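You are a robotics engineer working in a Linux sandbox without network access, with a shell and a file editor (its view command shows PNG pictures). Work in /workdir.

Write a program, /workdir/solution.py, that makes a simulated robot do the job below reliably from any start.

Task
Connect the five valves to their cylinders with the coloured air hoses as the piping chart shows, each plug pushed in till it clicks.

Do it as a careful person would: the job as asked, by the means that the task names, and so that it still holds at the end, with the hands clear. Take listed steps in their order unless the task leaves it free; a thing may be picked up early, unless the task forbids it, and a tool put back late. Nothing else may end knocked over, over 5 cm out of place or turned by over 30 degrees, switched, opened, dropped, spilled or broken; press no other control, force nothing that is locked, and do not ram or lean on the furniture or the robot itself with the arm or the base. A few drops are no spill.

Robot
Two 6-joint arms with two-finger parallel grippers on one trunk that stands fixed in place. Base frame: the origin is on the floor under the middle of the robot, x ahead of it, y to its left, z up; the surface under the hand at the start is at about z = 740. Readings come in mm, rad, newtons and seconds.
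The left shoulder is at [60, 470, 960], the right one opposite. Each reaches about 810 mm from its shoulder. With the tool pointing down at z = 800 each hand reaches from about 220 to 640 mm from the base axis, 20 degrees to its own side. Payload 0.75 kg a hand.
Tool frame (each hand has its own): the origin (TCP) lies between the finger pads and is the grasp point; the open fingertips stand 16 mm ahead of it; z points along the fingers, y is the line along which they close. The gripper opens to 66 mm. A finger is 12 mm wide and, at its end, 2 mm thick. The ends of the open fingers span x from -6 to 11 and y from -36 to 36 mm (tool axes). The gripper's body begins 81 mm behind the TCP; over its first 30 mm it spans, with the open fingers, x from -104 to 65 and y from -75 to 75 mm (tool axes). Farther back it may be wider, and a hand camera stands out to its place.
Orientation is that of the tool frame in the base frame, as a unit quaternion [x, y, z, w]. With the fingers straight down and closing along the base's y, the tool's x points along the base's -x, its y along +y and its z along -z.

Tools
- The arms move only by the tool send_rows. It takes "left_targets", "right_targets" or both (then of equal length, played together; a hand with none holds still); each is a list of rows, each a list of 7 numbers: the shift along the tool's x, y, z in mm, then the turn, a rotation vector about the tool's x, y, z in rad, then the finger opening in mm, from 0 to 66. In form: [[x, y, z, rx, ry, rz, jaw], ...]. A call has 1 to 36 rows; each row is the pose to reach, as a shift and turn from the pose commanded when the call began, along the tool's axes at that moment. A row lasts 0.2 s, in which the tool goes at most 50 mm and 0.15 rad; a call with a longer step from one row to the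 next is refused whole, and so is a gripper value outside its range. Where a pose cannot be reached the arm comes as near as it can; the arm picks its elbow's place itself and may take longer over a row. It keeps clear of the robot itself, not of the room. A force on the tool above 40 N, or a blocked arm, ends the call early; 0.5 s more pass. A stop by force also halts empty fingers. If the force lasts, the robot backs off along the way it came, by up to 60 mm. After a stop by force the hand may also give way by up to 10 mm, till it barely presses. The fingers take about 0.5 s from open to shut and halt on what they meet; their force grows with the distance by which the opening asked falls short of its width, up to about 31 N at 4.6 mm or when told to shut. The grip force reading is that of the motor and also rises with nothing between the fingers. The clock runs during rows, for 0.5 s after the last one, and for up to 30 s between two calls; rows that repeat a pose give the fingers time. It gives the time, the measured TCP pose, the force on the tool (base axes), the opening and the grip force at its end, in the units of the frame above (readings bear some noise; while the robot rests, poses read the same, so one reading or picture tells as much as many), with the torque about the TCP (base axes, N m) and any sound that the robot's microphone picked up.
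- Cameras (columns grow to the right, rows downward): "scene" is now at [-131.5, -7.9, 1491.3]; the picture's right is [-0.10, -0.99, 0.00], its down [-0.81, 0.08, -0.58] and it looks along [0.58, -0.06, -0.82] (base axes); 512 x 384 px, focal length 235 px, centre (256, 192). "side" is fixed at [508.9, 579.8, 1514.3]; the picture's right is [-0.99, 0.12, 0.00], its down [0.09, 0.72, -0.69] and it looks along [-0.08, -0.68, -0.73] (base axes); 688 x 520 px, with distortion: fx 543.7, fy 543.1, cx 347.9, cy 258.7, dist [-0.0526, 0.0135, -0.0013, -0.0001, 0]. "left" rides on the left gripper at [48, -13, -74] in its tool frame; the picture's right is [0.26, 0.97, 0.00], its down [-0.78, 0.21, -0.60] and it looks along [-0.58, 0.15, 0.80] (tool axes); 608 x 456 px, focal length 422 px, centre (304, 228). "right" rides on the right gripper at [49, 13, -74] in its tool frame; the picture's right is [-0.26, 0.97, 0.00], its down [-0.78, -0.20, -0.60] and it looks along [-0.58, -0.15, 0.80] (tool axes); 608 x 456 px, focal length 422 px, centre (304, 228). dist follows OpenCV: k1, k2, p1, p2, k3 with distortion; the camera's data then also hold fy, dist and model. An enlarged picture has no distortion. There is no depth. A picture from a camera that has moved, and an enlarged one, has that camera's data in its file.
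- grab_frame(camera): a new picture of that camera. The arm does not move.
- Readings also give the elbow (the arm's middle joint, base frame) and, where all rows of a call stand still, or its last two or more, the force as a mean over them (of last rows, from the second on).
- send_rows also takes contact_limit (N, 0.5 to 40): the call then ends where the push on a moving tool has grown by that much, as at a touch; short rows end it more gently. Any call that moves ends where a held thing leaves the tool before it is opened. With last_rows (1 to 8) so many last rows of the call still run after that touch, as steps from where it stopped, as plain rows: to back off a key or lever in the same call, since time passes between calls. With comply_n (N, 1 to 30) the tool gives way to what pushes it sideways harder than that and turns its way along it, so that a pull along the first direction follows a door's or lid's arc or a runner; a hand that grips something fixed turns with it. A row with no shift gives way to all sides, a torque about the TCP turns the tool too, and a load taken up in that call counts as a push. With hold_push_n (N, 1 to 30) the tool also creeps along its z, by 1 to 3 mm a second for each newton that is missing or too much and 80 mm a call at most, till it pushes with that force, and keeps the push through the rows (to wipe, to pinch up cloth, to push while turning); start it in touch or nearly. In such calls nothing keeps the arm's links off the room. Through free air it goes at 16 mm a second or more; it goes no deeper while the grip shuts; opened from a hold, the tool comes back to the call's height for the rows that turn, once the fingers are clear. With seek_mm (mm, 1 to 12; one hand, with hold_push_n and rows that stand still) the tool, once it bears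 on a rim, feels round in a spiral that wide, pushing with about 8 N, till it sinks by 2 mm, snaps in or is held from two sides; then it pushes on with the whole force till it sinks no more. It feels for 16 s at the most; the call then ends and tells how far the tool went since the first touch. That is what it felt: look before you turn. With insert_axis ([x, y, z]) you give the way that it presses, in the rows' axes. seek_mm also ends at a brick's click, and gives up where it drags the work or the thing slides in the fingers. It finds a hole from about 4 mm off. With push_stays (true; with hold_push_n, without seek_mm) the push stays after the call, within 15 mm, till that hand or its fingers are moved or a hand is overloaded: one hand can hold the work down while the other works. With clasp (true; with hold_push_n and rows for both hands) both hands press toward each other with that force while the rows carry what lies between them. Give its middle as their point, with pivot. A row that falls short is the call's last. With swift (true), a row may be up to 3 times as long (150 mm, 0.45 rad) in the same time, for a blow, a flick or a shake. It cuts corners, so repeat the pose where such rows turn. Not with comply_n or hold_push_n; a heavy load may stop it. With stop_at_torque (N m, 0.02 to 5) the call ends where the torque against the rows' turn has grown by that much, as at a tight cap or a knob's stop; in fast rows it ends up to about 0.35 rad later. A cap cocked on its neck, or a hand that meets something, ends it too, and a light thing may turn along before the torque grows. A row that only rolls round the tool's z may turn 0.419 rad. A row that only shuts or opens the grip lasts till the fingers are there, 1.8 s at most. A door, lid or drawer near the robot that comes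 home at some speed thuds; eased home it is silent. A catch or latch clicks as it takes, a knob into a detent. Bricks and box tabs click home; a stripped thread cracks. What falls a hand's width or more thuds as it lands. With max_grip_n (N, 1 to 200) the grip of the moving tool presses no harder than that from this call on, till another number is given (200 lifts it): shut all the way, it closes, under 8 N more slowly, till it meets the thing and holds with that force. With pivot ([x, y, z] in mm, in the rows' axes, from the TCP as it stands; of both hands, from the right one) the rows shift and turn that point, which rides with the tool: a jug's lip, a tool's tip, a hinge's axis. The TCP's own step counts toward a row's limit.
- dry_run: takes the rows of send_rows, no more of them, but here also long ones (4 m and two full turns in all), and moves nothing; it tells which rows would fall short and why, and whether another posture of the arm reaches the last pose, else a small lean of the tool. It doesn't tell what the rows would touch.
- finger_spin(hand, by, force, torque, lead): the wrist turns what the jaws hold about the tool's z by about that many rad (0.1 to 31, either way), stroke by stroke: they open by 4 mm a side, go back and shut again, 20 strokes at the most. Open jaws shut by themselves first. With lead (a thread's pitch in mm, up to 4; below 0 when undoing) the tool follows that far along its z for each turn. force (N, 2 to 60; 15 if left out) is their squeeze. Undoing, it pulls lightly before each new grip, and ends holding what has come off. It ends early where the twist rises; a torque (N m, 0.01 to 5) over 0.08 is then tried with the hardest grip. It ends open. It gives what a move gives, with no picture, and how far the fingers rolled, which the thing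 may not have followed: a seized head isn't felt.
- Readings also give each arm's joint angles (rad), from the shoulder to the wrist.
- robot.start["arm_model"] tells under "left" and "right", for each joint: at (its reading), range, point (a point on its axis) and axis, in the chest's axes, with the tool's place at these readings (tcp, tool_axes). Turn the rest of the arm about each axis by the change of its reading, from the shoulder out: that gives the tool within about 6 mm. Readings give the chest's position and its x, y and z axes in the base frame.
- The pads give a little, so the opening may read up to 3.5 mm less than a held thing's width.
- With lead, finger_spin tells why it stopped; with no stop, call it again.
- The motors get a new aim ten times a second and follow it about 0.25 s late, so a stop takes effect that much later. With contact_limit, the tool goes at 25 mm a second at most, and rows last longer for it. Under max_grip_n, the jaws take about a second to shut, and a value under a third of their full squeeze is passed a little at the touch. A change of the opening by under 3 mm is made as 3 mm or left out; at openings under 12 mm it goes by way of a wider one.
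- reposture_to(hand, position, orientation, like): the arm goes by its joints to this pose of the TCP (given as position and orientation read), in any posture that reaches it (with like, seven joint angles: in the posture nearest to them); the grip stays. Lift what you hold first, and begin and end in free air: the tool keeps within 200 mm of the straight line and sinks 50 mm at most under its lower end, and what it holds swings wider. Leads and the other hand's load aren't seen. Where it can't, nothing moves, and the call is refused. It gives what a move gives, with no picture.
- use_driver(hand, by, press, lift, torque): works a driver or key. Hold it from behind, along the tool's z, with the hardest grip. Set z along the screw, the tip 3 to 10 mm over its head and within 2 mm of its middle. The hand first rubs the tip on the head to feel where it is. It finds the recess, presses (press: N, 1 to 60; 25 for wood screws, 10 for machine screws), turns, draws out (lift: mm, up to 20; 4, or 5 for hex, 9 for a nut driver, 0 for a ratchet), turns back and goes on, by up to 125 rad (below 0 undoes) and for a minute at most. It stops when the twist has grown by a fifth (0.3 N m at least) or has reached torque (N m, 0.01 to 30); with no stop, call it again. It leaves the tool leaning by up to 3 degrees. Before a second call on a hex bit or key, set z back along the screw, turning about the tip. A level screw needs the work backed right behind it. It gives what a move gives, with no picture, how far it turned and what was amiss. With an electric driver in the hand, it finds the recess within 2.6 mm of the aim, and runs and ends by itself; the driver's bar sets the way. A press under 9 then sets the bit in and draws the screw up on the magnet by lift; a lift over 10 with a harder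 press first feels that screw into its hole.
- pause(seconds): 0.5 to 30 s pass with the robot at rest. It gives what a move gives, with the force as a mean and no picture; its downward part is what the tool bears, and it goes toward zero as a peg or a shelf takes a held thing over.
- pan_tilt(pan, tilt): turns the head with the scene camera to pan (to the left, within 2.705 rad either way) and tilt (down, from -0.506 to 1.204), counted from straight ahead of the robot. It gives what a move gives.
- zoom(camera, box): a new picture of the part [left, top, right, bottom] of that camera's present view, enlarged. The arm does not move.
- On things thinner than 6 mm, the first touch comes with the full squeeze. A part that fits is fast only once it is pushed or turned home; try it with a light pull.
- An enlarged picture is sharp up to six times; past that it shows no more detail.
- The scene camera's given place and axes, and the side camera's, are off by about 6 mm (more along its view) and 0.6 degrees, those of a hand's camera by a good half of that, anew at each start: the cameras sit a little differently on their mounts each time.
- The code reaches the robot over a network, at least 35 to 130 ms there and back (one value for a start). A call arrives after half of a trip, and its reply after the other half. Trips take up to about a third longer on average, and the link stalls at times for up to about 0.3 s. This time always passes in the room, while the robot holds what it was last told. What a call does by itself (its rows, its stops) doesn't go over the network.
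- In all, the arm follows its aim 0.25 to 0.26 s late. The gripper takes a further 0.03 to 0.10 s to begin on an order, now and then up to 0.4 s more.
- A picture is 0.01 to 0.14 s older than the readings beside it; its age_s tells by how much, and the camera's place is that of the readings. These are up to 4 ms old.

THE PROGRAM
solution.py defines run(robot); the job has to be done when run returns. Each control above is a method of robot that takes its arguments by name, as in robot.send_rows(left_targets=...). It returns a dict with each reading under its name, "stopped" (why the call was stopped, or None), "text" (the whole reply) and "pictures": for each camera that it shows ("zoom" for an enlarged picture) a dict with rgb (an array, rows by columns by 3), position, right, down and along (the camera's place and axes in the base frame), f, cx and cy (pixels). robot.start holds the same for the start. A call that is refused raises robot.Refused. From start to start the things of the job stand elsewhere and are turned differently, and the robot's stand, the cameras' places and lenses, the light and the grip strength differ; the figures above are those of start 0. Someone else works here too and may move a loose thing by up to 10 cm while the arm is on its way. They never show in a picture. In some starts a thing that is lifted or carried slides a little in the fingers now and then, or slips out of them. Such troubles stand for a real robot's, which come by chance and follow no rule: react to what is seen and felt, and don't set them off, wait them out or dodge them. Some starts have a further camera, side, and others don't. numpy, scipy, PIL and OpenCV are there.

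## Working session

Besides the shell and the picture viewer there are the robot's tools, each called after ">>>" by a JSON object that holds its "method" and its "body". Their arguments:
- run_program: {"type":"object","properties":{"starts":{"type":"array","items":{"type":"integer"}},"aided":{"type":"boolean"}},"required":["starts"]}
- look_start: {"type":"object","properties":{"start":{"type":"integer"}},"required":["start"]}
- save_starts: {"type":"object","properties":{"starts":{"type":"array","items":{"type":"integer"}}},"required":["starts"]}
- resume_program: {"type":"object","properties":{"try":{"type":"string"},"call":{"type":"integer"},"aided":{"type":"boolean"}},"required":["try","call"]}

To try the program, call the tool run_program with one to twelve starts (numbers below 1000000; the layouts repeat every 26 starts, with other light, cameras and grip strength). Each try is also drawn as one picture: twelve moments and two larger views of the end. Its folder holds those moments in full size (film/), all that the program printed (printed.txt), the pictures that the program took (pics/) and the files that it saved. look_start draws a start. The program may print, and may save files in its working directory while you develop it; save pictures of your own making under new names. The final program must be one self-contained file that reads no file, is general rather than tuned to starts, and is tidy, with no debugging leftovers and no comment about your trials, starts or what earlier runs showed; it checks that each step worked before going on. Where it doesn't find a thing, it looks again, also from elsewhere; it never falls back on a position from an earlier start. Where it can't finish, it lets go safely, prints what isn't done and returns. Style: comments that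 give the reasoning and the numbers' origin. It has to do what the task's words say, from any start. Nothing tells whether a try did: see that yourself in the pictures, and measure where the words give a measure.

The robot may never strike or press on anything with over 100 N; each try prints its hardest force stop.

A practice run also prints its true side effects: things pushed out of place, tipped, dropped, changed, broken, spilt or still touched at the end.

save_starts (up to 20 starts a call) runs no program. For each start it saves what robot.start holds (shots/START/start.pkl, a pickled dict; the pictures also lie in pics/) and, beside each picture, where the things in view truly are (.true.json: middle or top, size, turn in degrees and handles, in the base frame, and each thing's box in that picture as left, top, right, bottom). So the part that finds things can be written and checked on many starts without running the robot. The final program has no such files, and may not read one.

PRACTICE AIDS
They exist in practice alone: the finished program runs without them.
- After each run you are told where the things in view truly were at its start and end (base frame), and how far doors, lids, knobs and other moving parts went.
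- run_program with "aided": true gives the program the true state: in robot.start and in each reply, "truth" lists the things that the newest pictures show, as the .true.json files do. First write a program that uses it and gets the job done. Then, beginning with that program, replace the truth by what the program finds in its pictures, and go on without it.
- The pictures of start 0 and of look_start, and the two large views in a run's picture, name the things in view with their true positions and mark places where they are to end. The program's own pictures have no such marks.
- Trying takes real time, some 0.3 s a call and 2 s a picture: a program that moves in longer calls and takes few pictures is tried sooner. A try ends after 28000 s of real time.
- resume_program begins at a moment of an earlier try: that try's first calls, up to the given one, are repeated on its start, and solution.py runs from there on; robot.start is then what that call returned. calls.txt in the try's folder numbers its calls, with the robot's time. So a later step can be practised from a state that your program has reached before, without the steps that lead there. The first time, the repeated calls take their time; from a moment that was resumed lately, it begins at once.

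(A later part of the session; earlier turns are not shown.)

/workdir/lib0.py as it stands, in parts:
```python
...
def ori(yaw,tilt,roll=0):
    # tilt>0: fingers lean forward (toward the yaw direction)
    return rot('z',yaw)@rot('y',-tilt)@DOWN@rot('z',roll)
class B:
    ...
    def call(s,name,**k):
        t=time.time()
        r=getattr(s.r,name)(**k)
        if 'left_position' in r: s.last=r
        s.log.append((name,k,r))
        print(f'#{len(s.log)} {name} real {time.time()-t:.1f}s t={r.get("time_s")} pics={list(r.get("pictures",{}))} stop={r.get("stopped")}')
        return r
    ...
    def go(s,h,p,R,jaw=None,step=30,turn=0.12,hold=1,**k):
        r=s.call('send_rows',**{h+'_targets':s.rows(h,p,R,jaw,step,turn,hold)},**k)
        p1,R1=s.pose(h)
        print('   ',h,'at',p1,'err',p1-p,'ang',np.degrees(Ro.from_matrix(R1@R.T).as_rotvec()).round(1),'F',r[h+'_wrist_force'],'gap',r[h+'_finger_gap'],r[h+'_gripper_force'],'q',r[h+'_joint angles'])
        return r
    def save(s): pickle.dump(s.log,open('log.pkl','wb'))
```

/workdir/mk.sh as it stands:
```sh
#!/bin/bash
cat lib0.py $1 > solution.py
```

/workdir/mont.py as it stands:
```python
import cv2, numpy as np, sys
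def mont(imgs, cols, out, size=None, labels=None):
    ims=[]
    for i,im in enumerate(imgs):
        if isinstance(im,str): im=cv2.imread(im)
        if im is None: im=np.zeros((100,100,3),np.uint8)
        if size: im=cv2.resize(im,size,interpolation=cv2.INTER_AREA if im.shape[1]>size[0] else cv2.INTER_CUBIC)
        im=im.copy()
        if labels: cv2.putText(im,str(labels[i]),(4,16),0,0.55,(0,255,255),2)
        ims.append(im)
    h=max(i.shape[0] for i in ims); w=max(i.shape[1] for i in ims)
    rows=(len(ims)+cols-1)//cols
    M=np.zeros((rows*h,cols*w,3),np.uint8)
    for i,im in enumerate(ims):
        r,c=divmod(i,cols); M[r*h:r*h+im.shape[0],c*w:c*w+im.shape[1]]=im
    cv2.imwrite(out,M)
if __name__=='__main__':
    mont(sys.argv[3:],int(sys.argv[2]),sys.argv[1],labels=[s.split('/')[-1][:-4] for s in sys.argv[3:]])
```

>>> {"method": "run_program", "body": {"starts": [0], "aided": true}}

```text
start 0: the program ran to its end; ended at 11 s after 11 calls; force stops 0; side effects: none; picture: runs/003_start0/film.png
truly, at the start (base frame, mm): red air hose middle [429.0, -146.0, 745.0]; red hose plug middle [398.0, 78.0, 748.0], turned -173.0 degrees; red hose plug middle [460.0, -370.0, 748.0], turned -173.0 degrees; blue air hose middle [310.0, 13.0, 745.0]; blue hose plug middle [325.0, 239.0, 748.0], turned -5.0 degrees; blue hose plug middle [298.0, -213.0, 748.0], turned 176.0 degrees; yellow air hose middle [503.0, -91.0, 745.0]; yellow hose plug middle [508.0, 136.0, 748.0], turned 179.0 degrees; yellow hose plug middle [498.0, -317.0, 748.0], turned 178.0 degrees; black air hose middle [366.0, -151.0, 745.0]; black hose plug middle [327.0, 72.0, 748.0], turned -173.0 degrees; black hose plug middle [408.0, -373.0, 748.0], turned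 -171.0 degrees; green air hose middle [472.0, -29.0, 745.0]; green hose plug middle [460.0, 197.0, 748.0], turned -178.0 degrees; green hose plug middle [482.0, -255.0, 748.0], turned -178.0 degrees
truly, at the end (base frame, mm): red air hose middle [429.0, -146.0, 745.0]; red hose plug middle [398.0, 78.0, 748.0], turned -173.0 degrees; red hose plug middle [460.0, -370.0, 748.0], turned -173.0 degrees; blue air hose middle [310.0, 13.0, 745.0]; blue hose plug middle [325.0, 239.0, 748.0], turned -5.0 degrees; blue hose plug middle [298.0, -213.0, 748.0], turned 176.0 degrees; yellow air hose middle [503.0, -91.0, 745.0]; yellow hose plug middle [508.0, 136.0, 748.0], turned 179.0 degrees; yellow hose plug middle [498.0, -317.0, 748.0], turned 178.0 degrees; black air hose middle [366.0, -151.0, 745.0]; black hose plug middle [327.0, 72.0, 748.0], turned -173.0 degrees; black hose plug middle [408.0, -373.0, 748.0], turned -171.0 degrees; green air hose middle [472.0, -29.0, 745.0]; green hose plug middle [460.0, 197.0, 748.0], turned -178.0 degrees; green hose plug middle [482.0, -255.0, 748.0], turned -178.0 degrees; red tape gun middle [459.0, 427.0, 769.0], turned 5.0 degrees
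1.0, 56.0, 748.0], [457.0, -348.0, 748.0], [457.0, -348.0, 748.0], [401.0, 56.0, 748.0]], 'top_z': 749.0}, {'name': 'red hose plug', 'centre': [398.0, 78.0, 748.0], 'size': [16.0, 16.0, 45.0], 'yaw': -173.0, 'tilt': 90, 'foot_top_z': [740.0, 756.0]}, {'name': 'red hose plug', 'centre': [460.0, -370.0, 748.0], 'size': [16.0, 16.0, 45.0], 'yaw': -173.0, 'tilt': 90, 'foot_top_z': [740.0, 756.0]}, {'name': 'blue air hose', 'centre': [310.0, 13.0, 745.0], 'corners': [[299.0, -191.0, 748.0], [299.0, -191.0, 748.0], [324.0, 217.0, 748.0], [324.0, 217.0, 748.0]], 'top_z': 749.0}, {'name': 'blue hose plug', 'centre': [325.0, 239.0, 748.0], 'size': [16.0, 16.0, 45.0], 'yaw': -5.0, 'tilt': 90, 'foot_top_z': [740.0, 756.0]}, {'name': 'blue hose plug', 'centre': [298.0, -213.0, 748.0], 'size': [16.0, 16.0, 45.0], 'yaw': 176.0, 'tilt': 90, 'foot_top_z': [740.0, 756.0]}, {'name': 'yellow air hose', 'centre': [503.0, -91.0, 745.0], 'corners': [[507.0, 113.0, 748.0], [499.0, -295.0, 748.0], [499.0, -295.0, 748.0], [507.0, 113.0, 748.0]], 'top_z': 749.0}, {'name': 'yellow hose plug', 'centre': [508.0, 136.0, 748.0], 'size': [16.0, 16.0, 45.0], 'yaw': 179.0, 'tilt': 90, 'foot_top_z': [740.0, 756.0]}, {'name': 'yellow hose plug', 'centre': [498.0, -317.0, 748.0], 'size': [16.0, 16.0, 45.0], 'yaw': 178.0, 'tilt': 90, 'foot_top_z': [740.0, 756.0]}, {'name': 'black air hose', 'centre': [366.0, -151.0, 745.0], 'corners': [[331.0, 50.0, 748.0], [404.0, -351.0, 748.0], [404.0, -351.0, 748.0], [331.0, 50.0, 748.0]], 'top_z': 749.0}, {'name': 'black hose plug', 'centre': [327.0, 72.0, 748.0], 'size': [16.0, 16.0, 45.0], 'yaw': -173.0, 'tilt': 90, 'foot_top_z': [740.0, 756.0]}, {'name': 'black hose plug', 'centre': [408.0, -373.0, 748.0], 'size': [16.0, 16.0, 45.0], 'yaw': -171.0, 'tilt': 90, 'foot_top_z':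 [740.0, 756.0]}, {'name': 'green air hose', 'centre': [472.0, -29.0, 745.0], 'corners': [[461.0, 175.0, 748.0], [481.0, -233.0, 748.0], [481.0, -233.0, 748.0], [461.0, 175.0, 748.0]], 'top_z': 749.0}, {'name': 'green hose plug', 'centre': [460.0, 197.0, 748.0], 'size': [16.0, 16.0, 45.0], 'yaw': -178.0, 'tilt': 90, 'foot_top_z': [740.0, 756.0]}, {'name': 'green hose plug', 'centre': [482.0, -255.0, 748.0], 'size': [16.0, 16.0, 45.0], 'yaw': -178.0, 'tilt': 90, 'foot_top_z': [740.0, 756.0]}, {'name': 'red tape gun', 'centre': [459.0, 427.0, 769.0], 'size': [307.0, 125.0, 58.0], 'yaw': 5.0, 'tilt': 0, 'foot_top_z': [740.0, 798.0], 'handles': [[367.0, 402.0, 769.0]]}], 'pictures': {}}
```

```bash
cd /workdir; ls -R runs/003_start0 | head -70; cut -c1-420 runs/003_start0/printed.txt | head -120; cat runs/003_start0/calls.txt | cut -c1-200
```

```text
runs/003_start0:
calls.txt
film
film.png
log.pkl
pics
printed.txt
solution.py

runs/003_start0/film:
00_0s.png
01_0s.png
02_5s.png
03_5s.png
04_5s.png
05_5s.png
06_11s.png
07_11s.png
08_11s.png
09_11s.png
10_11s.png
11_11s.png

runs/003_start0/pics:
000_left.json
000_left.png
000_right.json
000_right.png
000_scene.json
000_scene.png
000_side.json
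000_side.png
001_zoom.json
001_zoom.png
005_right.json
005_right.png
007_right.json
007_right.png
008_zoom.json
008_zoom.png
009_zoom.json
009_zoom.png
012_left.json
012_left.png
#1 zoom real 0.5s t=None pics=['zoom'] stop=None
3.20 times; it has an f, cx and cy of its own
#2 send_rows real 1.5s t=2.7 pics=[] stop=None
    left at [399.1 197.3 903.1] err [-0.9 -2.7  3.1] ang [-0.7  0.3  0.3] F [0.3, -0.9, 3.6] gap 66.0 0.1 q [0.754, 0.244, 0.0, 1.813, -0.213, 0.899, 0.874]
time_s: 2.7
left_position: [399.1, 197.3, 903.1]
left_orientation: [-0.003, 0.992, -0.006, 0.128]
left_wrist_force: [0.3, -0.9, 3.6]
left_ft_torque: [0.13, 0.22, 0.11]
left_finger_gap: 66.0
left_gripper_force: 0.1
left_joint angles: [0.754, 0.244, 0.0, 1.813, -0.213, 0.899, 0.874]
left_elbow: [154.9, 380.9, 1237.1]
right_position: [303.3, -182.7, 1119.7]
right_orientation: [-0.001, 1.0, -0.006, -0.003]
right_wrist_force: [0.0, -0.5, 0.1]
right_ft_torque: [-0.06, 0.02, 0.02]
right_finger_gap: 66.0
right_gripper_force: 0.0
right_joint angles: [0.869, 0.091, 0.0, 1.257, -0.002, 1.806, 0.866]
right_elbow: [116.1, -404.0, 1253.2]
left joints allow a turn about the tool's z of: [3.84, -2.094]
chest position: [0.0, 0.1, 960.0]
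chest axes: [[1.0, 0.0, 0.0], [0.0, 1.0, 0.0], [0.0, 0.0, 1.0]]
head pan, tilt: [-0.105, 0.953]
#3 send_rows real 1.5s t=5.5 pics=[] stop=None
    right at [ 419.3 -120.   864.2] err [-0.7  0.   4.2] ang [ 0.1  0.2 -0.1] F [-1.1, -1.9, 2.2] gap 66.0 0.0 q [0.874, 0.487, 0.0, 1.59, -0.346, 0.867, 1.075]
#4 grab_frame real 0.7s t=None pics=['right'] stop=None
taken
#5 send_rows real 0.8s t=7.1 pics=[] stop=None
    right at [478.1 -79.2 796.1] err [-1.9  0.8 -3.9] ang [-0.5  0.3  0.1] F [-6.8, -7.1, 2.5] gap 66.0 0.0 q [0.864, 0.794, 0.0, 1.3, -0.457, 0.817, 1.136]
#6 grab_frame real 0.6s t=None pics=['right'] stop=None
#7 zoom real 0.5s t=None pics=['zoom'] stop=None
#8 zoom real 0.8s t=None pics=['zoom'] stop=None
#9 send_rows real 2.2s t=10.9 pics=[] stop=None
    left at [429.2 151.  848.2] err [-0.8  1.  -1.8] ang [ 0.3  0.1 -0.5] F [-6.7, 3.7, 1.3] gap 66.0 0.0 q [0.536, 0.471, 0.0, 1.737, 0.661, 0.771, -1.489]
#10 grab_frame real 0.9s t=None pics=['left'] stop=None
#11 dry_run real 0.1s t=None pics=[] stop=None
{'stopped': None, 'text': 'every row is in reach', 'every row is in reach': '', 'truth': [{'name': 'red air hose', 'centre': [429.0, -146.0, 745.0], 'corners': [[401.0, 56.0, 748.0], [457.0, -348.0, 748.0], [457.0, -348.0, 748.0], [401.0, 56.0, 748.0]], 'top_z': 749.0}, {'name': 'red hose plug', 'centre': [398.0, 78.0, 748.0], 'size': [16.0, 16.0, 45.0], 'yaw': -173.0, 'tilt': 90, 'foot_top_z': [740.0, 756.0]}, {'nam
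1 0.1 s zoom
2 2.7 s send_rows
3 5.5 s send_rows
4 5.5 s grab_frame
5 7.1 s send_rows
6 7.2 s grab_frame
7 7.3 s zoom
8 7.3 s zoom
9 10.9 s send_rows
10 11.0 s grab_frame
11 11.1 s dry_run
```

```bash
cd /workdir; P=runs/003_start0/pics; python3 mont.py v/a.png 3 $P/001_zoom.png $P/005_right.png $P/007_right.png $P/008_zoom.png $P/009_zoom.png $P/012_left.png; cat $P/001_zoom.json $P/008_zoom.json $P/007_right.json
```

```text
{"position": [-131.5, -7.9, 1491.3], "right": [-0.1038, -0.9946, 0.0], "down": [-0.8111, 0.0847, -0.5787], "along": [0.5756, -0.0601, -0.8155], "f": 750.7, "cx": 243.2, "cy": 550.4, "age_s": 0.09}{"position": [403.1, -66.3, 843.8], "right": [0.2301, 0.9681, 0.0991], "down": [0.4574, -0.1974, 0.8671], "along": [0.859, -0.1542, -0.4882], "f": 1282.3, "cx": 316.2, "cy": 328.3, "age_s": 0.093}{"position": [403.1, -66.3, 843.8], "right": [0.2301, 0.9681, 0.099], "down": [0.4574, -0.1973, 0.8671], "along": [0.859, -0.1542, -0.4882], "f": 421.8, "cx": 304.0, "cy": 228.0, "age_s": 0.08}
```

View /workdir/v/a.png

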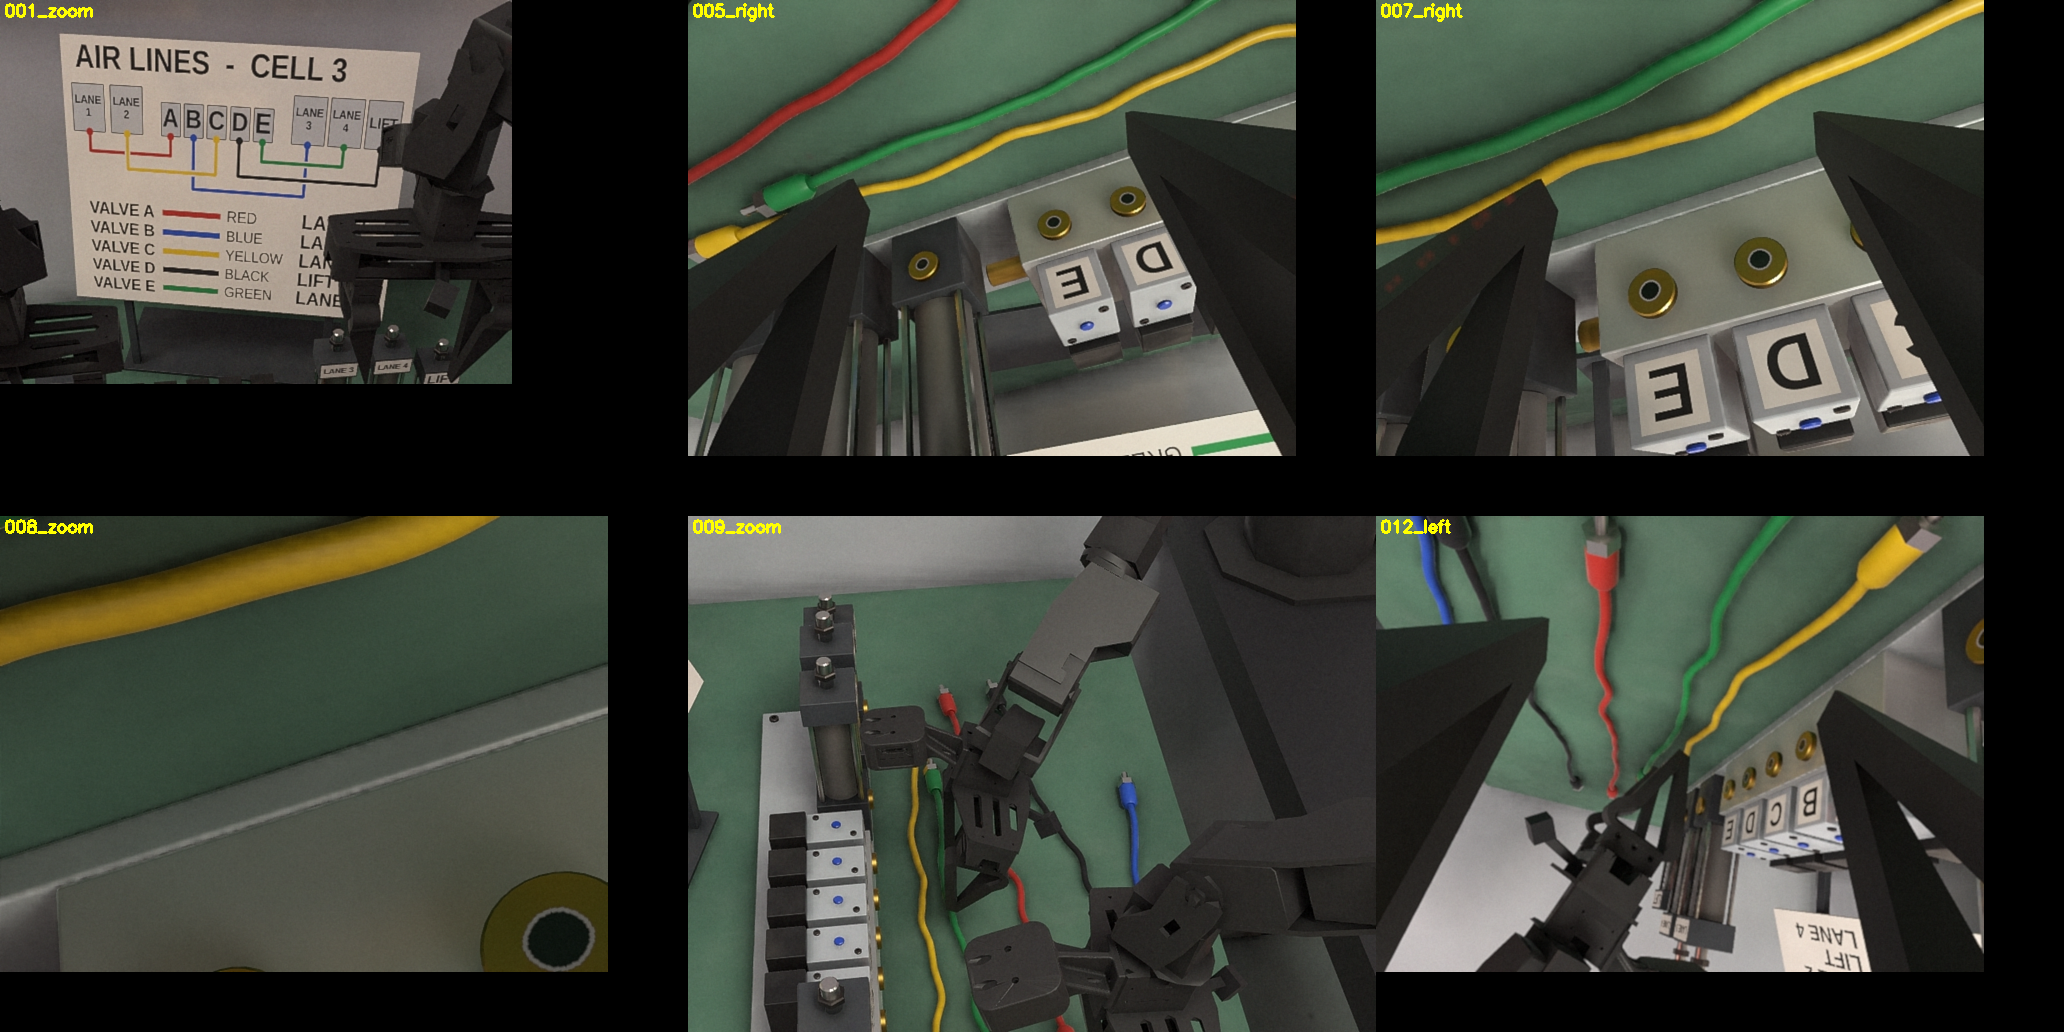

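```bash
cd /workdir; cat > e1.py <<'E'
def run(robot):
    b=B(robot)
    b.go('right',[400,-120,900],ori(0,0),jaw=14)
    b.go('left',[390,130,990],ori(-81,54))
    b.call('grab_frame',camera='left')
    b.go('right',[400,-120,900],ori(90,0),jaw=14)
    b.call('grab_frame',camera='left')
    b.go('right',[300,-400,1000],ori(0,0),jaw=66)
    for p,y,t in [([400,150,900],0,30),([400,0,900],0,30),([330,0,900],-10,35),([450,150,820],0,35),([450,50,820],0,35),([450,-50,820],0,35),([450,-150,820],0,35),([450,-220,820],0,35),([400,150,850],-45,45),([490,250,850],-70,50)]:
        b.go('left',p,ori(y,t))
        b.call('grab_frame',camera='left')
    b.go('left',[300,400,1000],ori(0,0))
    for p,y,t in [([400,-250,900],0,30),([400,-100,900],0,30),([330,-50,900],10,35),([450,-250,820],0,35),([450,-150,820],0,35),([450,-50,820],0,35),([450,50,820],0,35),([450,130,820],0,35),([400,-250,850],45,45)]:
        b.go('right',p,ori(y,t))
        b.call('grab_frame',camera='right')
    b.go('right',[300,-400,1000],ori(0,0),jaw=66)
    b.call('grab_frame',camera='scene')
    b.call('zoom',camera='scene',box=[170,100,340,230])
    b.call('zoom',camera='scene',box=[190,20,330,125])
    b.call('zoom',camera='side',box=[100,110,480,480])
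    b.save()
E
./mk.sh e1.py
```

```text
(no output)
```

>>> {"method": "run_program", "body": {"starts": [0], "aided": true}}

```text
start 0: the program ran to its end; ended at 52 s after 50 calls; force stops 0; side effects: none; picture: runs/004_start0/film.png
truly, at the start (base frame, mm): red air hose middle [429.0, -146.0, 745.0]; red hose plug middle [398.0, 78.0, 748.0], turned -173.0 degrees; red hose plug middle [460.0, -370.0, 748.0], turned -173.0 degrees; blue air hose middle [310.0, 13.0, 745.0]; blue hose plug middle [325.0, 239.0, 748.0], turned -5.0 degrees; blue hose plug middle [298.0, -213.0, 748.0], turned 176.0 degrees; yellow air hose middle [503.0, -91.0, 745.0]; yellow hose plug middle [508.0, 136.0, 748.0], turned 179.0 degrees; yellow hose plug middle [498.0, -317.0, 748.0], turned 178.0 degrees; black air hose middle [366.0, -151.0, 745.0]; black hose plug middle [327.0, 72.0, 748.0], turned -173.0 degrees; black hose plug middle [408.0, -373.0, 748.0], turned -171.0 degrees; green air hose middle [472.0, -29.0, 745.0]; green hose plug middle [460.0, 197.0, 748.0], turned -178.0 degrees; green hose plug middle [482.0, -255.0, 748.0], turned -178.0 degrees
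truly, at the end (base frame, mm): red air hose middle [429.0, -146.0, 745.0]; red hose plug middle [398.0, 78.0, 748.0], turned -173.0 degrees; red hose plug middle [460.0, -370.0, 748.0], turned -173.0 degrees; blue air hose middle [310.0, 13.0, 745.0]; blue hose plug middle [325.0, 239.0, 748.0], turned -5.0 degrees; blue hose plug middle [298.0, -213.0, 748.0], turned 176.0 degrees; yellow air hose middle [503.0, -91.0, 745.0]; yellow hose plug middle [508.0, 136.0, 748.0], turned 179.0 degrees; yellow hose plug middle [498.0, -317.0, 748.0], turned 178.0 degrees; black air hose middle [366.0, -151.0, 745.0]; black hose plug middle [327.0, 72.0, 748.0], turned -173.0 degrees; black hose plug middle [408.0, -373.0, 748.0], turned -171.0 degrees; green air hose middle [472.0, -29.0, 745.0]; green hose plug middle [460.0, 197.0, 748.0], turned -178.0 degrees; green hose plug middle [482.0, -255.0, 748.0], turned -178.0 degrees; red tape gun middle [459.0, 427.0, 769.0], turned 5.0 degrees
    right at [ 402.8 -101.7  900. ] err [ 2.8 -1.7  0. ] ang [-0.4 -0.4  0.1] F [-4.3, -8.0, -0.1] gap 65.8 0.0 q [0.991, 0.414, 0.0, 1.635, -0.586, 0.876, 1.321]
#31 grab_frame real 0.6s t=None pics=['right'] stop=None
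#32 send_rows real 0.7s t=38.6 pics=[] stop=None
    right at [329.4 -48.9 894. ] err [-0.6  1.1 -6. ] ang [-0.8  0.1 -0.3] F [3.9, 10.8, -2.7] gap 65.8 0.1 q [1.201, 0.414, 0.0, 1.689, -0.719, 0.85, 1.463]
#33 grab_frame real 0.5s t=None pics=['right'] stop=None
#34 send_rows real 1.1s t=41.3 pics=[] stop=None
    right at [ 452.  -242.7  829. ] err [2.  7.3 9. ] ang [ 1.6 -0.5  0.4] F [1.0, 2.2, 3.2] gap 65.8 0.0 q [0.679, 0.356, 0.0, 2.082, -1.115, 0.393, 1.67]
#35 grab_frame real 0.5s t=None pics=['right'] stop=None
#36 send_rows real 0.7s t=43.0 pics=[] stop=None
    right at [ 447.3 -156.5  815.8] err [-2.7 -6.5 -4.2] ang [-0.2  0.3 -0.4] F [-4.4, -6.5, 2.2] gap 65.8 0.1 q [0.855, 0.527, 0.0, 1.815, -0.915, 0.579, 1.59]
#37 grab_frame real 0.6s t=None pics=['right'] stop=None
#38 send_rows real 0.7s t=44.6 pics=[] stop=None
    right at [450.9 -48.4 819.5] err [ 0.9  1.6 -0.5] ang [-0.3 -0.   0.3] F [-4.7, -8.2, 2.4] gap 65.8 0.1 q [0.991, 0.75, 0.0, 1.367, -0.728, 0.805, 1.442]
#39 grab_frame real 0.5s t=None pics=['right'] stop=None
#40 send_rows real 1.1s t=46.3 pics=[] stop=None
    right at [451.5  51.2 818.1] err [ 1.5  1.2 -1.9] ang [-0.3 -0.   0.1] F [-8.2, -16.4, 2.2] gap 65.8 0.0 q [1.082, 1.122, 0.0, 0.634, -0.59, 1.148, 1.26]
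#41 grab_frame real 0.5s t=None pics=['right'] stop=None
#42 send_rows real 0.4s t=47.1 pics=[] stop=None
    right at [452.3  62.8 818.3] err [  2.3 -67.2  -1.7] ang [-0.1 -0.  -0. ] F [-4.6, -9.5, 1.3] gap 65.8 0.0 q [1.091, 1.223, 0.0, 0.428, -0.569, 1.237, 1.21]
#43 grab_frame real 0.5s t=None pics=['right'] stop=None
#44 send_rows real 1.4s t=50.1 pics=[] stop=None
    right at [ 404.9 -198.9  841.8] err [ 4.9 51.1 -8.2] ang [-2.   1.2 -7.2] F [4.9, 5.9, -4.8] gap 65.8 0.1 q [0.674, 0.253, 0.0, 2.285, -3.018, 0.143, 3.021]
#45 grab_frame real 0.7s t=None pics=['right'] stop=None
#46 send_rows real 0.7s t=51.3 pics=[] stop=None
    right at [ 397.7 -215.1  854.8] err [  97.7  184.9 -145.2] ang [ 13.1 -38.5  33.6] F [5.3, 4.7, -5.2] gap 65.8 0.0 q [0.651, 0.176, 0.0, 2.307, -2.861, 0.04, 2.894]
#47 grab_frame real 0.4s t=None pics=['scene'] stop=None
#48 zoom real 0.4s t=None pics=['zoom'] stop=None
#49 zoom real 0.3s t=None pics=['zoom'] stop=None
#50 zoom real 0.7s t=None pics=['zoom'] stop=None
```

```bash
cd /workdir; P=runs/004_start0/pics; ls $P/*.png | tr '\n' ' '; grep -v '^#' runs/004_start0/printed.txt | head -18 | cut -c1-200; python3 mont.py v/a.png 3 $(ls $P/*.png | sed -n '5,6p;26,29p');  python3 -c "
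from mont import *
import glob
f=sorted(glob.glob('$P/*.png'))[6:25]
mont(f,5,'v/b.png',size=(405,304),labels=[x[-13:] for x in f])"
```

```text
runs/004_start0/pics/000_left.png runs/004_start0/pics/000_right.png runs/004_start0/pics/000_scene.png runs/004_start0/pics/000_side.png runs/004_start0/pics/004_left.png runs/004_start0/pics/006_left.png runs/004_start0/pics/010_left.png runs/004_start0/pics/013_left.png runs/004_start0/pics/015_left.png runs/004_start0/pics/017_left.png runs/004_start0/pics/020_left.png runs/004_start0/pics/022_left.png runs/004_start0/pics/024_left.png runs/004_start0/pics/026_left.png runs/004_start0/pics/029_left.png runs/004_start0/pics/031_left.png runs/004_start0/pics/034_right.png runs/004_start0/pics/037_right.png runs/004_start0/pics/039_right.png runs/004_start0/pics/041_right.png runs/004_start0/pics/044_right.png runs/004_start0/pics/046_right.png runs/004_start0/pics/048_right.png runs/004_start0/pics/050_right.png runs/004_start0/pics/053_right.png runs/004_start0/pics/055_scene.png runs/004_start0/pics/056_zoom.png runs/004_start0/pics/057_zoom.png runs/004_start0/pics/058_zoom.png     right at [ 397.2 -120.2  899.3] err [-2.8 -0.2 -0.7] ang [-0.5  0.2  0.2] F [-7.3, -7.1, 0.6] gap 13.5 0.1 q [0.805, 0.525, 0.0, 1.354, -0.002, 1.272, 0.801]
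    left at [388.9 130.4 992.4] err [-1.1  0.4  2.4] ang [-0.3  0.  -0.1] F [-2.4, 0.4, 1.8] gap 66.0 0.0 q [0.532, 0.101, 0.0, 1.969, 1.169, 0.75, -1.662]
    right at [ 401.2 -119.6  900.3] err [1.2 0.4 0.3] ang [ 0.2 -0.1 -0.4] F [-3.0, -2.4, -0.1] gap 13.5 0.0 q [0.798, 0.525, 0.0, 1.347, 0.0, 1.265, -0.766]
    right at [ 303.7 -399.2  997.1] err [ 3.7  0.8 -2.9] ang [0.6 0.1 0.6] F [6.8, 2.7, 0.4] gap 65.8 0.0 q [0.276, -0.325, 0.0, 2.119, 0.01, 1.347, 0.262]
    left at [399.8 151.6 898.8] err [-0.2  1.6 -1.2] ang [0.  0.1 0. ] F [-3.1, 6.7, 0.0] gap 66.0 0.1 q [0.925, 0.295, 0.0, 1.831, -0.602, 0.78, 1.309]
    left at [401.   -1.1 899.4] err [ 1.  -1.1 -0.6] ang [ 0.2 -0.   0.1] F [-6.0, 10.4, 0.1] gap 66.0 0.1 q [1.098, 0.707, 0.0, 1.126, -0.52, 1.115, 1.286]
    left at [331.   -0.5 888.8] err [  1.   -0.5 -11.2] ang [1.3 0.5 0.4] F [4.7, -10.9, -2.5] gap 66.0 0.2 q [1.234, 0.564, 0.0, 1.447, -0.668, 0.946, 1.408]
    left at [450.2 147.  827.9] err [ 0.2 -3.   7.9] ang [-1.2 -0.3 -0.1] F [2.6, -3.1, -1.2] gap 66.0 0.1 q [0.86, 0.513, 0.0, 1.792, -0.89, 0.579, 1.566]
    left at [448.1  53.1 819.8] err [-1.9  3.1 -0.2] ang [-0.2 -0.1 -0.4] F [-5.6, 9.1, 1.8] gap 66.0 0.1 q [0.988, 0.728, 0.0, 1.408, -0.742, 0.778, 1.464]
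    left at [451.9 -50.5 818.5] err [ 1.9 -0.5 -1.5] ang [0.2 0.2 0.2] F [-8.1, 15.6, 1.7] gap 66.0 0.2 q [1.08, 1.119, 0.0, 0.635, -0.586, 1.148, 1.264]
    left at [453.4 -61.9 818.8] err [ 3.4 88.1 -1.2] ang [0.3 0.1 0.3] F [-6.2, 12.9, 1.2] gap 66.0 0.0 q [1.089, 1.232, 0.0, 0.408, -0.565, 1.25, 1.206]
    left at [453.3 -63.1 819. ] err [  3.3 156.9  -1. ] ang [0.  0.1 0.3] F [1.8, -5.2, 1.5] gap 66.0 0.1 q [1.089, 1.232, 0.0, 0.41, -0.565, 1.244, 1.208]
    left at [398.9 142.4 844.1] err [-1.1 -7.6 -5.9] ang [0.9 0.5 1.6] F [4.2, -5.9, -4.0] gap 66.0 0.0 q [0.775, 0.318, 0.0, 2.169, -3.007, 0.115, 3.014]
    left at [398.8 142.6 844.2] err [ -91.2 -107.4   -5.8] ang [ 5.3  3.  26.5] F [4.5, -5.4, -4.6] gap 66.0 0.0 q [0.775, 0.318, 0.0, 2.171, -3.007, 0.115, 3.014]
    left at [391.2 161.3 858.1] err [  91.2 -238.7 -141.9] ang [-15.8 -39.6 -39.1] F [3.7, -4.7, -4.7] gap 66.0 0.1 q [0.756, 0.236, 0.0, 2.211, -2.77, 0.037, 2.805]
    right at [ 399.3 -253.   901.4] err [-0.7 -3.   1.4] ang [-0.3 -0.  -0.3] F [-4.7, -4.0, 1.9] gap 65.8 0.0 q [0.738, 0.082, 0.0, 2.131, -0.621, 0.627, 1.197]
    right at [ 402.8 -101.7  900. ] err [ 2.8 -1.7  0. ] ang [-0.4 -0.4  0.1] F [-4.3, -8.0, -0.1] gap 65.8 0.0 q [0.991, 0.414, 0.0, 1.635, -0.586, 0.876, 1.321]
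    right at [329.4 -48.9 894. ] err [-0.6  1.1 -6. ] ang [-0.8  0.1 -0.3] F [3.9, 10.8, -2.7] gap 65.8 0.1 q [1.201, 0.414, 0.0, 1.689, -0.719, 0.85, 1.463]
```

View /workdir/v/a.png

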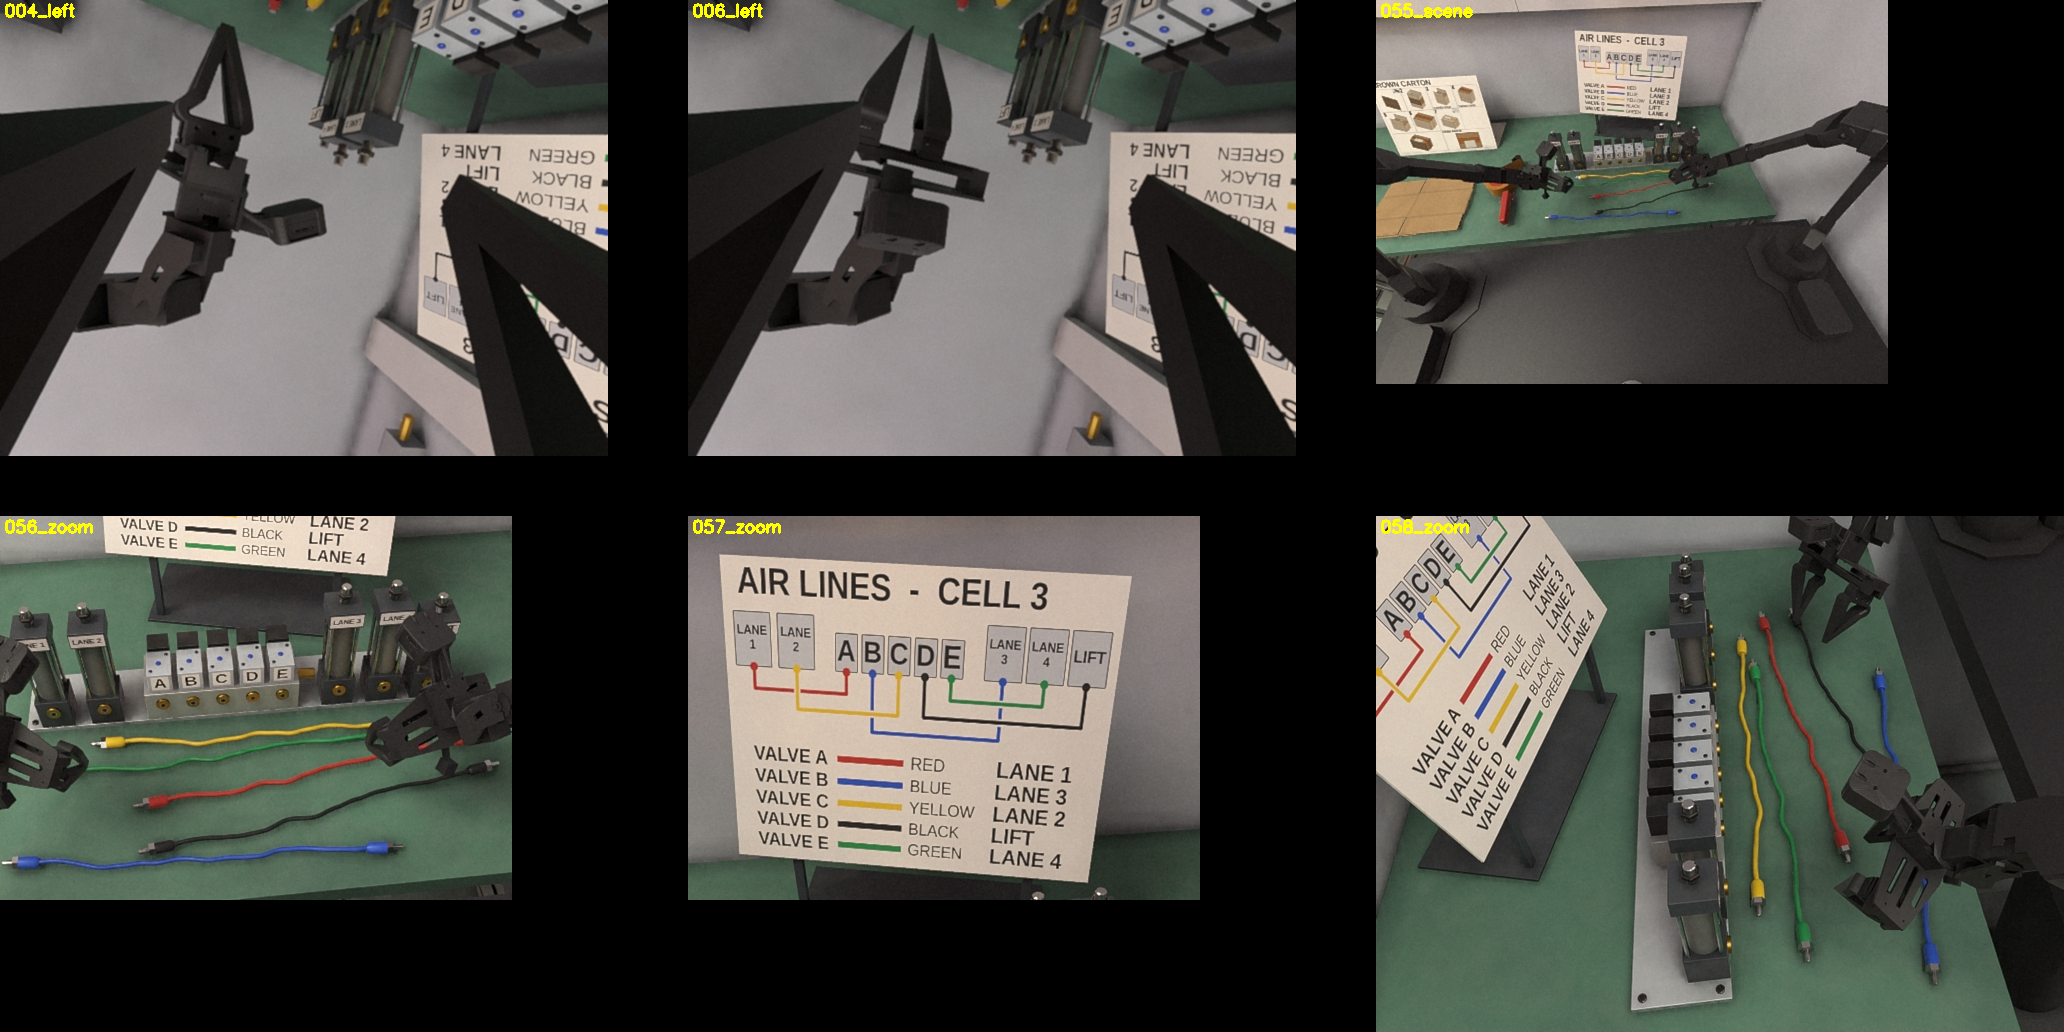

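View /workdir/v/b.png

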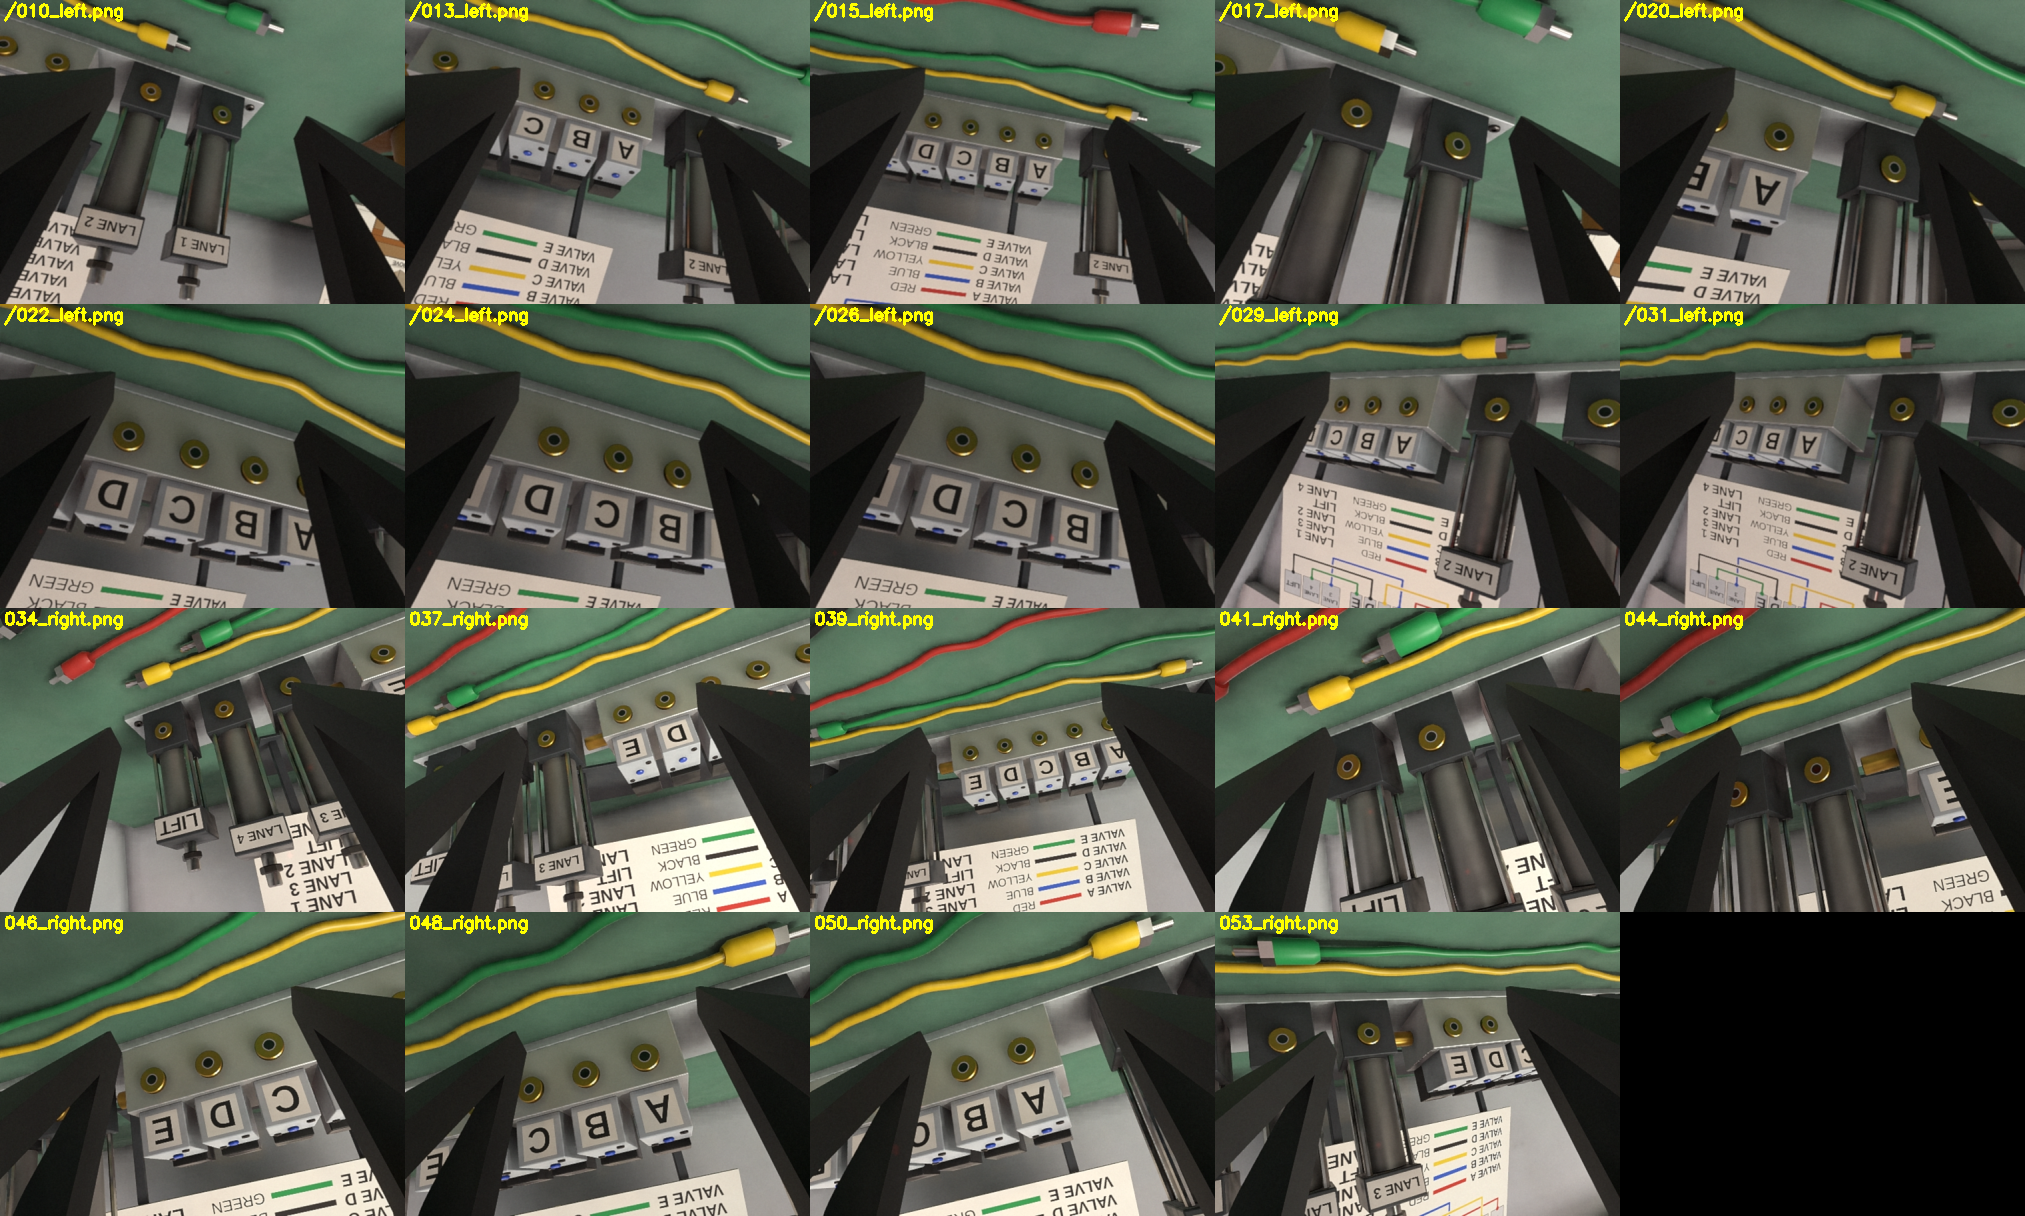

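```bash
cd /workdir
cat > cam.py <<'E'
import numpy as np, cv2, json
np.set_printoptions(precision=3,suppress=True,linewidth=200)
def load(path):
    c=json.load(open(path+'.json')); c['rgb']=cv2.imread(path+'.png')[...,::-1].copy(); return c
def CR(c):
    R=np.array([c['right'],c['down'],c['along']],float).T
    u,s,v=np.linalg.svd(R); return u@v
def ray(c,uv):
    d=CR(c)@np.array([(uv[0]-c['cx'])/c['f'],(uv[1]-c['cy'])/c['f'],1]); return d/np.linalg.norm(d)
def proj(c,P):
    q=(np.atleast_2d(P)-np.array(c['position']))@CR(c); return np.c_[c['cx']+c['f']*q[:,0]/q[:,2],c['cy']+c['f']*q[:,1]/q[:,2]]
def tri(obs):
    A=np.zeros((3,3));b=np.zeros(3)
    for c,uv in obs:
        d=ray(c,uv);M=np.eye(3)-np.outer(d,d);A+=M;b+=M@np.array(c['position'])
    X=np.linalg.solve(A,b); return X,[np.round(proj(c,X)[0]-uv,1) for c,uv in obs]
def onplane(c,uv,n,d0):
    d=ray(c,uv);p=np.array(c['position']);n=np.array(n,float);return p+d*(d0-n@p)/(n@d)
E
python3 -c "
from cam import *
P='runs/004_start0/pics/'
s=load(P+'056_zoom'); d=load(P+'058_zoom')
f=lambda x,y:(x-0,y-516); g=lambda x,y:(x-1376,y-516)
for n,a,b in [('L1 port',(53,713),(1729,944)),('L2 port',(105,709),(1726,887)),('L1 rod',(24,611),(1692,867)),('L2 rod',(82,607),(1689,806)),('L3 rod',(346,588),(1685,640)),('L4 rod',(397,584),(1685,599)),('Lift rod',(442,596),(1686,561)),('yel',(116,742),(1758,890)),('red',(158,800),(1843,839)),('blue',(28,862),(1931,952))]:
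    print(n,tri([(s,f(*a)),(d,g(*b))]))
l=load(P+'004_left')
import pickle
from scipy.spatial.transform import Rotation as Ro
log=pickle.load(open('runs/004_start0/log.pkl','rb'))
r=log[1][2]; p=np.array(r['right_position']);R=Ro.from_quat(r['right_orientation']).as_matrix()
for n,uv in [('tip',(222,25)),('tip2',(233,26)),('cam1',(322,199)),('cam2',(326,233)),('cam3',(283,205)),('cam4',(282,243)),('fb1',(175,105)),('fb2',(253,125)),('body',(246,180))]:
    print(n,[R.T@(onplane(l,uv,[0,1,0],p[1]+o)-p) for o in (0,21)])
"
python3 -c "
import cv2
P='runs/004_start0/pics/'
a=cv2.imread(P+'004_left.png')[0:340,60:360];b=cv2.imread(P+'006_left.png')[0:340,60:360]
import numpy as np
m=np.hstack([a,b]);m=(255*(m/255.)**0.5).astype('uint8')
cv2.imwrite('v/a.png',cv2.resize(m,None,fx=2.5,fy=2.5,interpolation=cv2.INTER_CUBIC)[::-1,::-1])"
```

```text
L1 port (array([538.149, 205.049, 771.297]), [array([ 2.9, -3.5]), array([4.1, 4.3])])
L2 port (array([538.556, 134.364, 770.339]), [array([ 2.4, -3.2]), array([3.4, 3.7])])
L1 rod (array([562.02 , 205.176, 929.122]), [array([ 2.1, -2.9]), array([3.2, 3.7])])
L2 rod (array([563.711, 135.387, 928.301]), [array([ 2.1, -3.3]), array([3.1, 3.7])])
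L3 rod (array([ 580.339, -187.235,  892.907]), [array([-7.3, 12. ]), array([ -7. , -11.8])])
L4 rod (array([ 575.946, -255.455,  902.16 ]), [array([-5.3,  8.9]), array([-4.8, -8.4])])
Lift rod (array([ 566.32 , -321.175,  901.882]), [array([ 0.9, -1.5]), array([0.8, 1.4])])
yel (array([502.865, 123.846, 739.557]), [array([ 2.4, -3. ]), array([3.1, 3.3])])
red (array([393.633,  67.256, 744.827]), [array([ 2.2, -2.7]), array([2.6, 2.6])])
blue (array([318.956, 226.525, 744.502]), [array([ 3.9, -3.9]), array([4.8, 4. ])])
tip [array([26.366,  0.357, 41.945]), array([26.861, 21.307, 33.161])]
tip2 [array([18.274,  0.337, 43.985]), array([19.277, 21.288, 35.073])]
cam1 [array([-81.427,  -0.743, -69.621]), array([-74.164,  20.276, -71.401])]
cam2 [array([-91.209,  -0.946, -96.878]), array([-83.333,  20.086, -96.946])]
cam3 [array([-49.483,  -0.688, -81.688]), array([-44.226,  20.327, -82.71 ])]
cam4 [array([ -55.26 ,   -0.895, -112.314]), array([ -49.64 ,   20.133, -111.413])]
fb1 [array([ 47.594,   0.031, -26.438]), array([ 46.756,  21.001, -30.929])]
fb2 [array([-12.229,  -0.2  , -25.212]), array([ -9.311,  20.784, -29.779])]
body [array([-15.737,  -0.476, -68.758]), array([-12.599,  20.526, -70.592])]
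```

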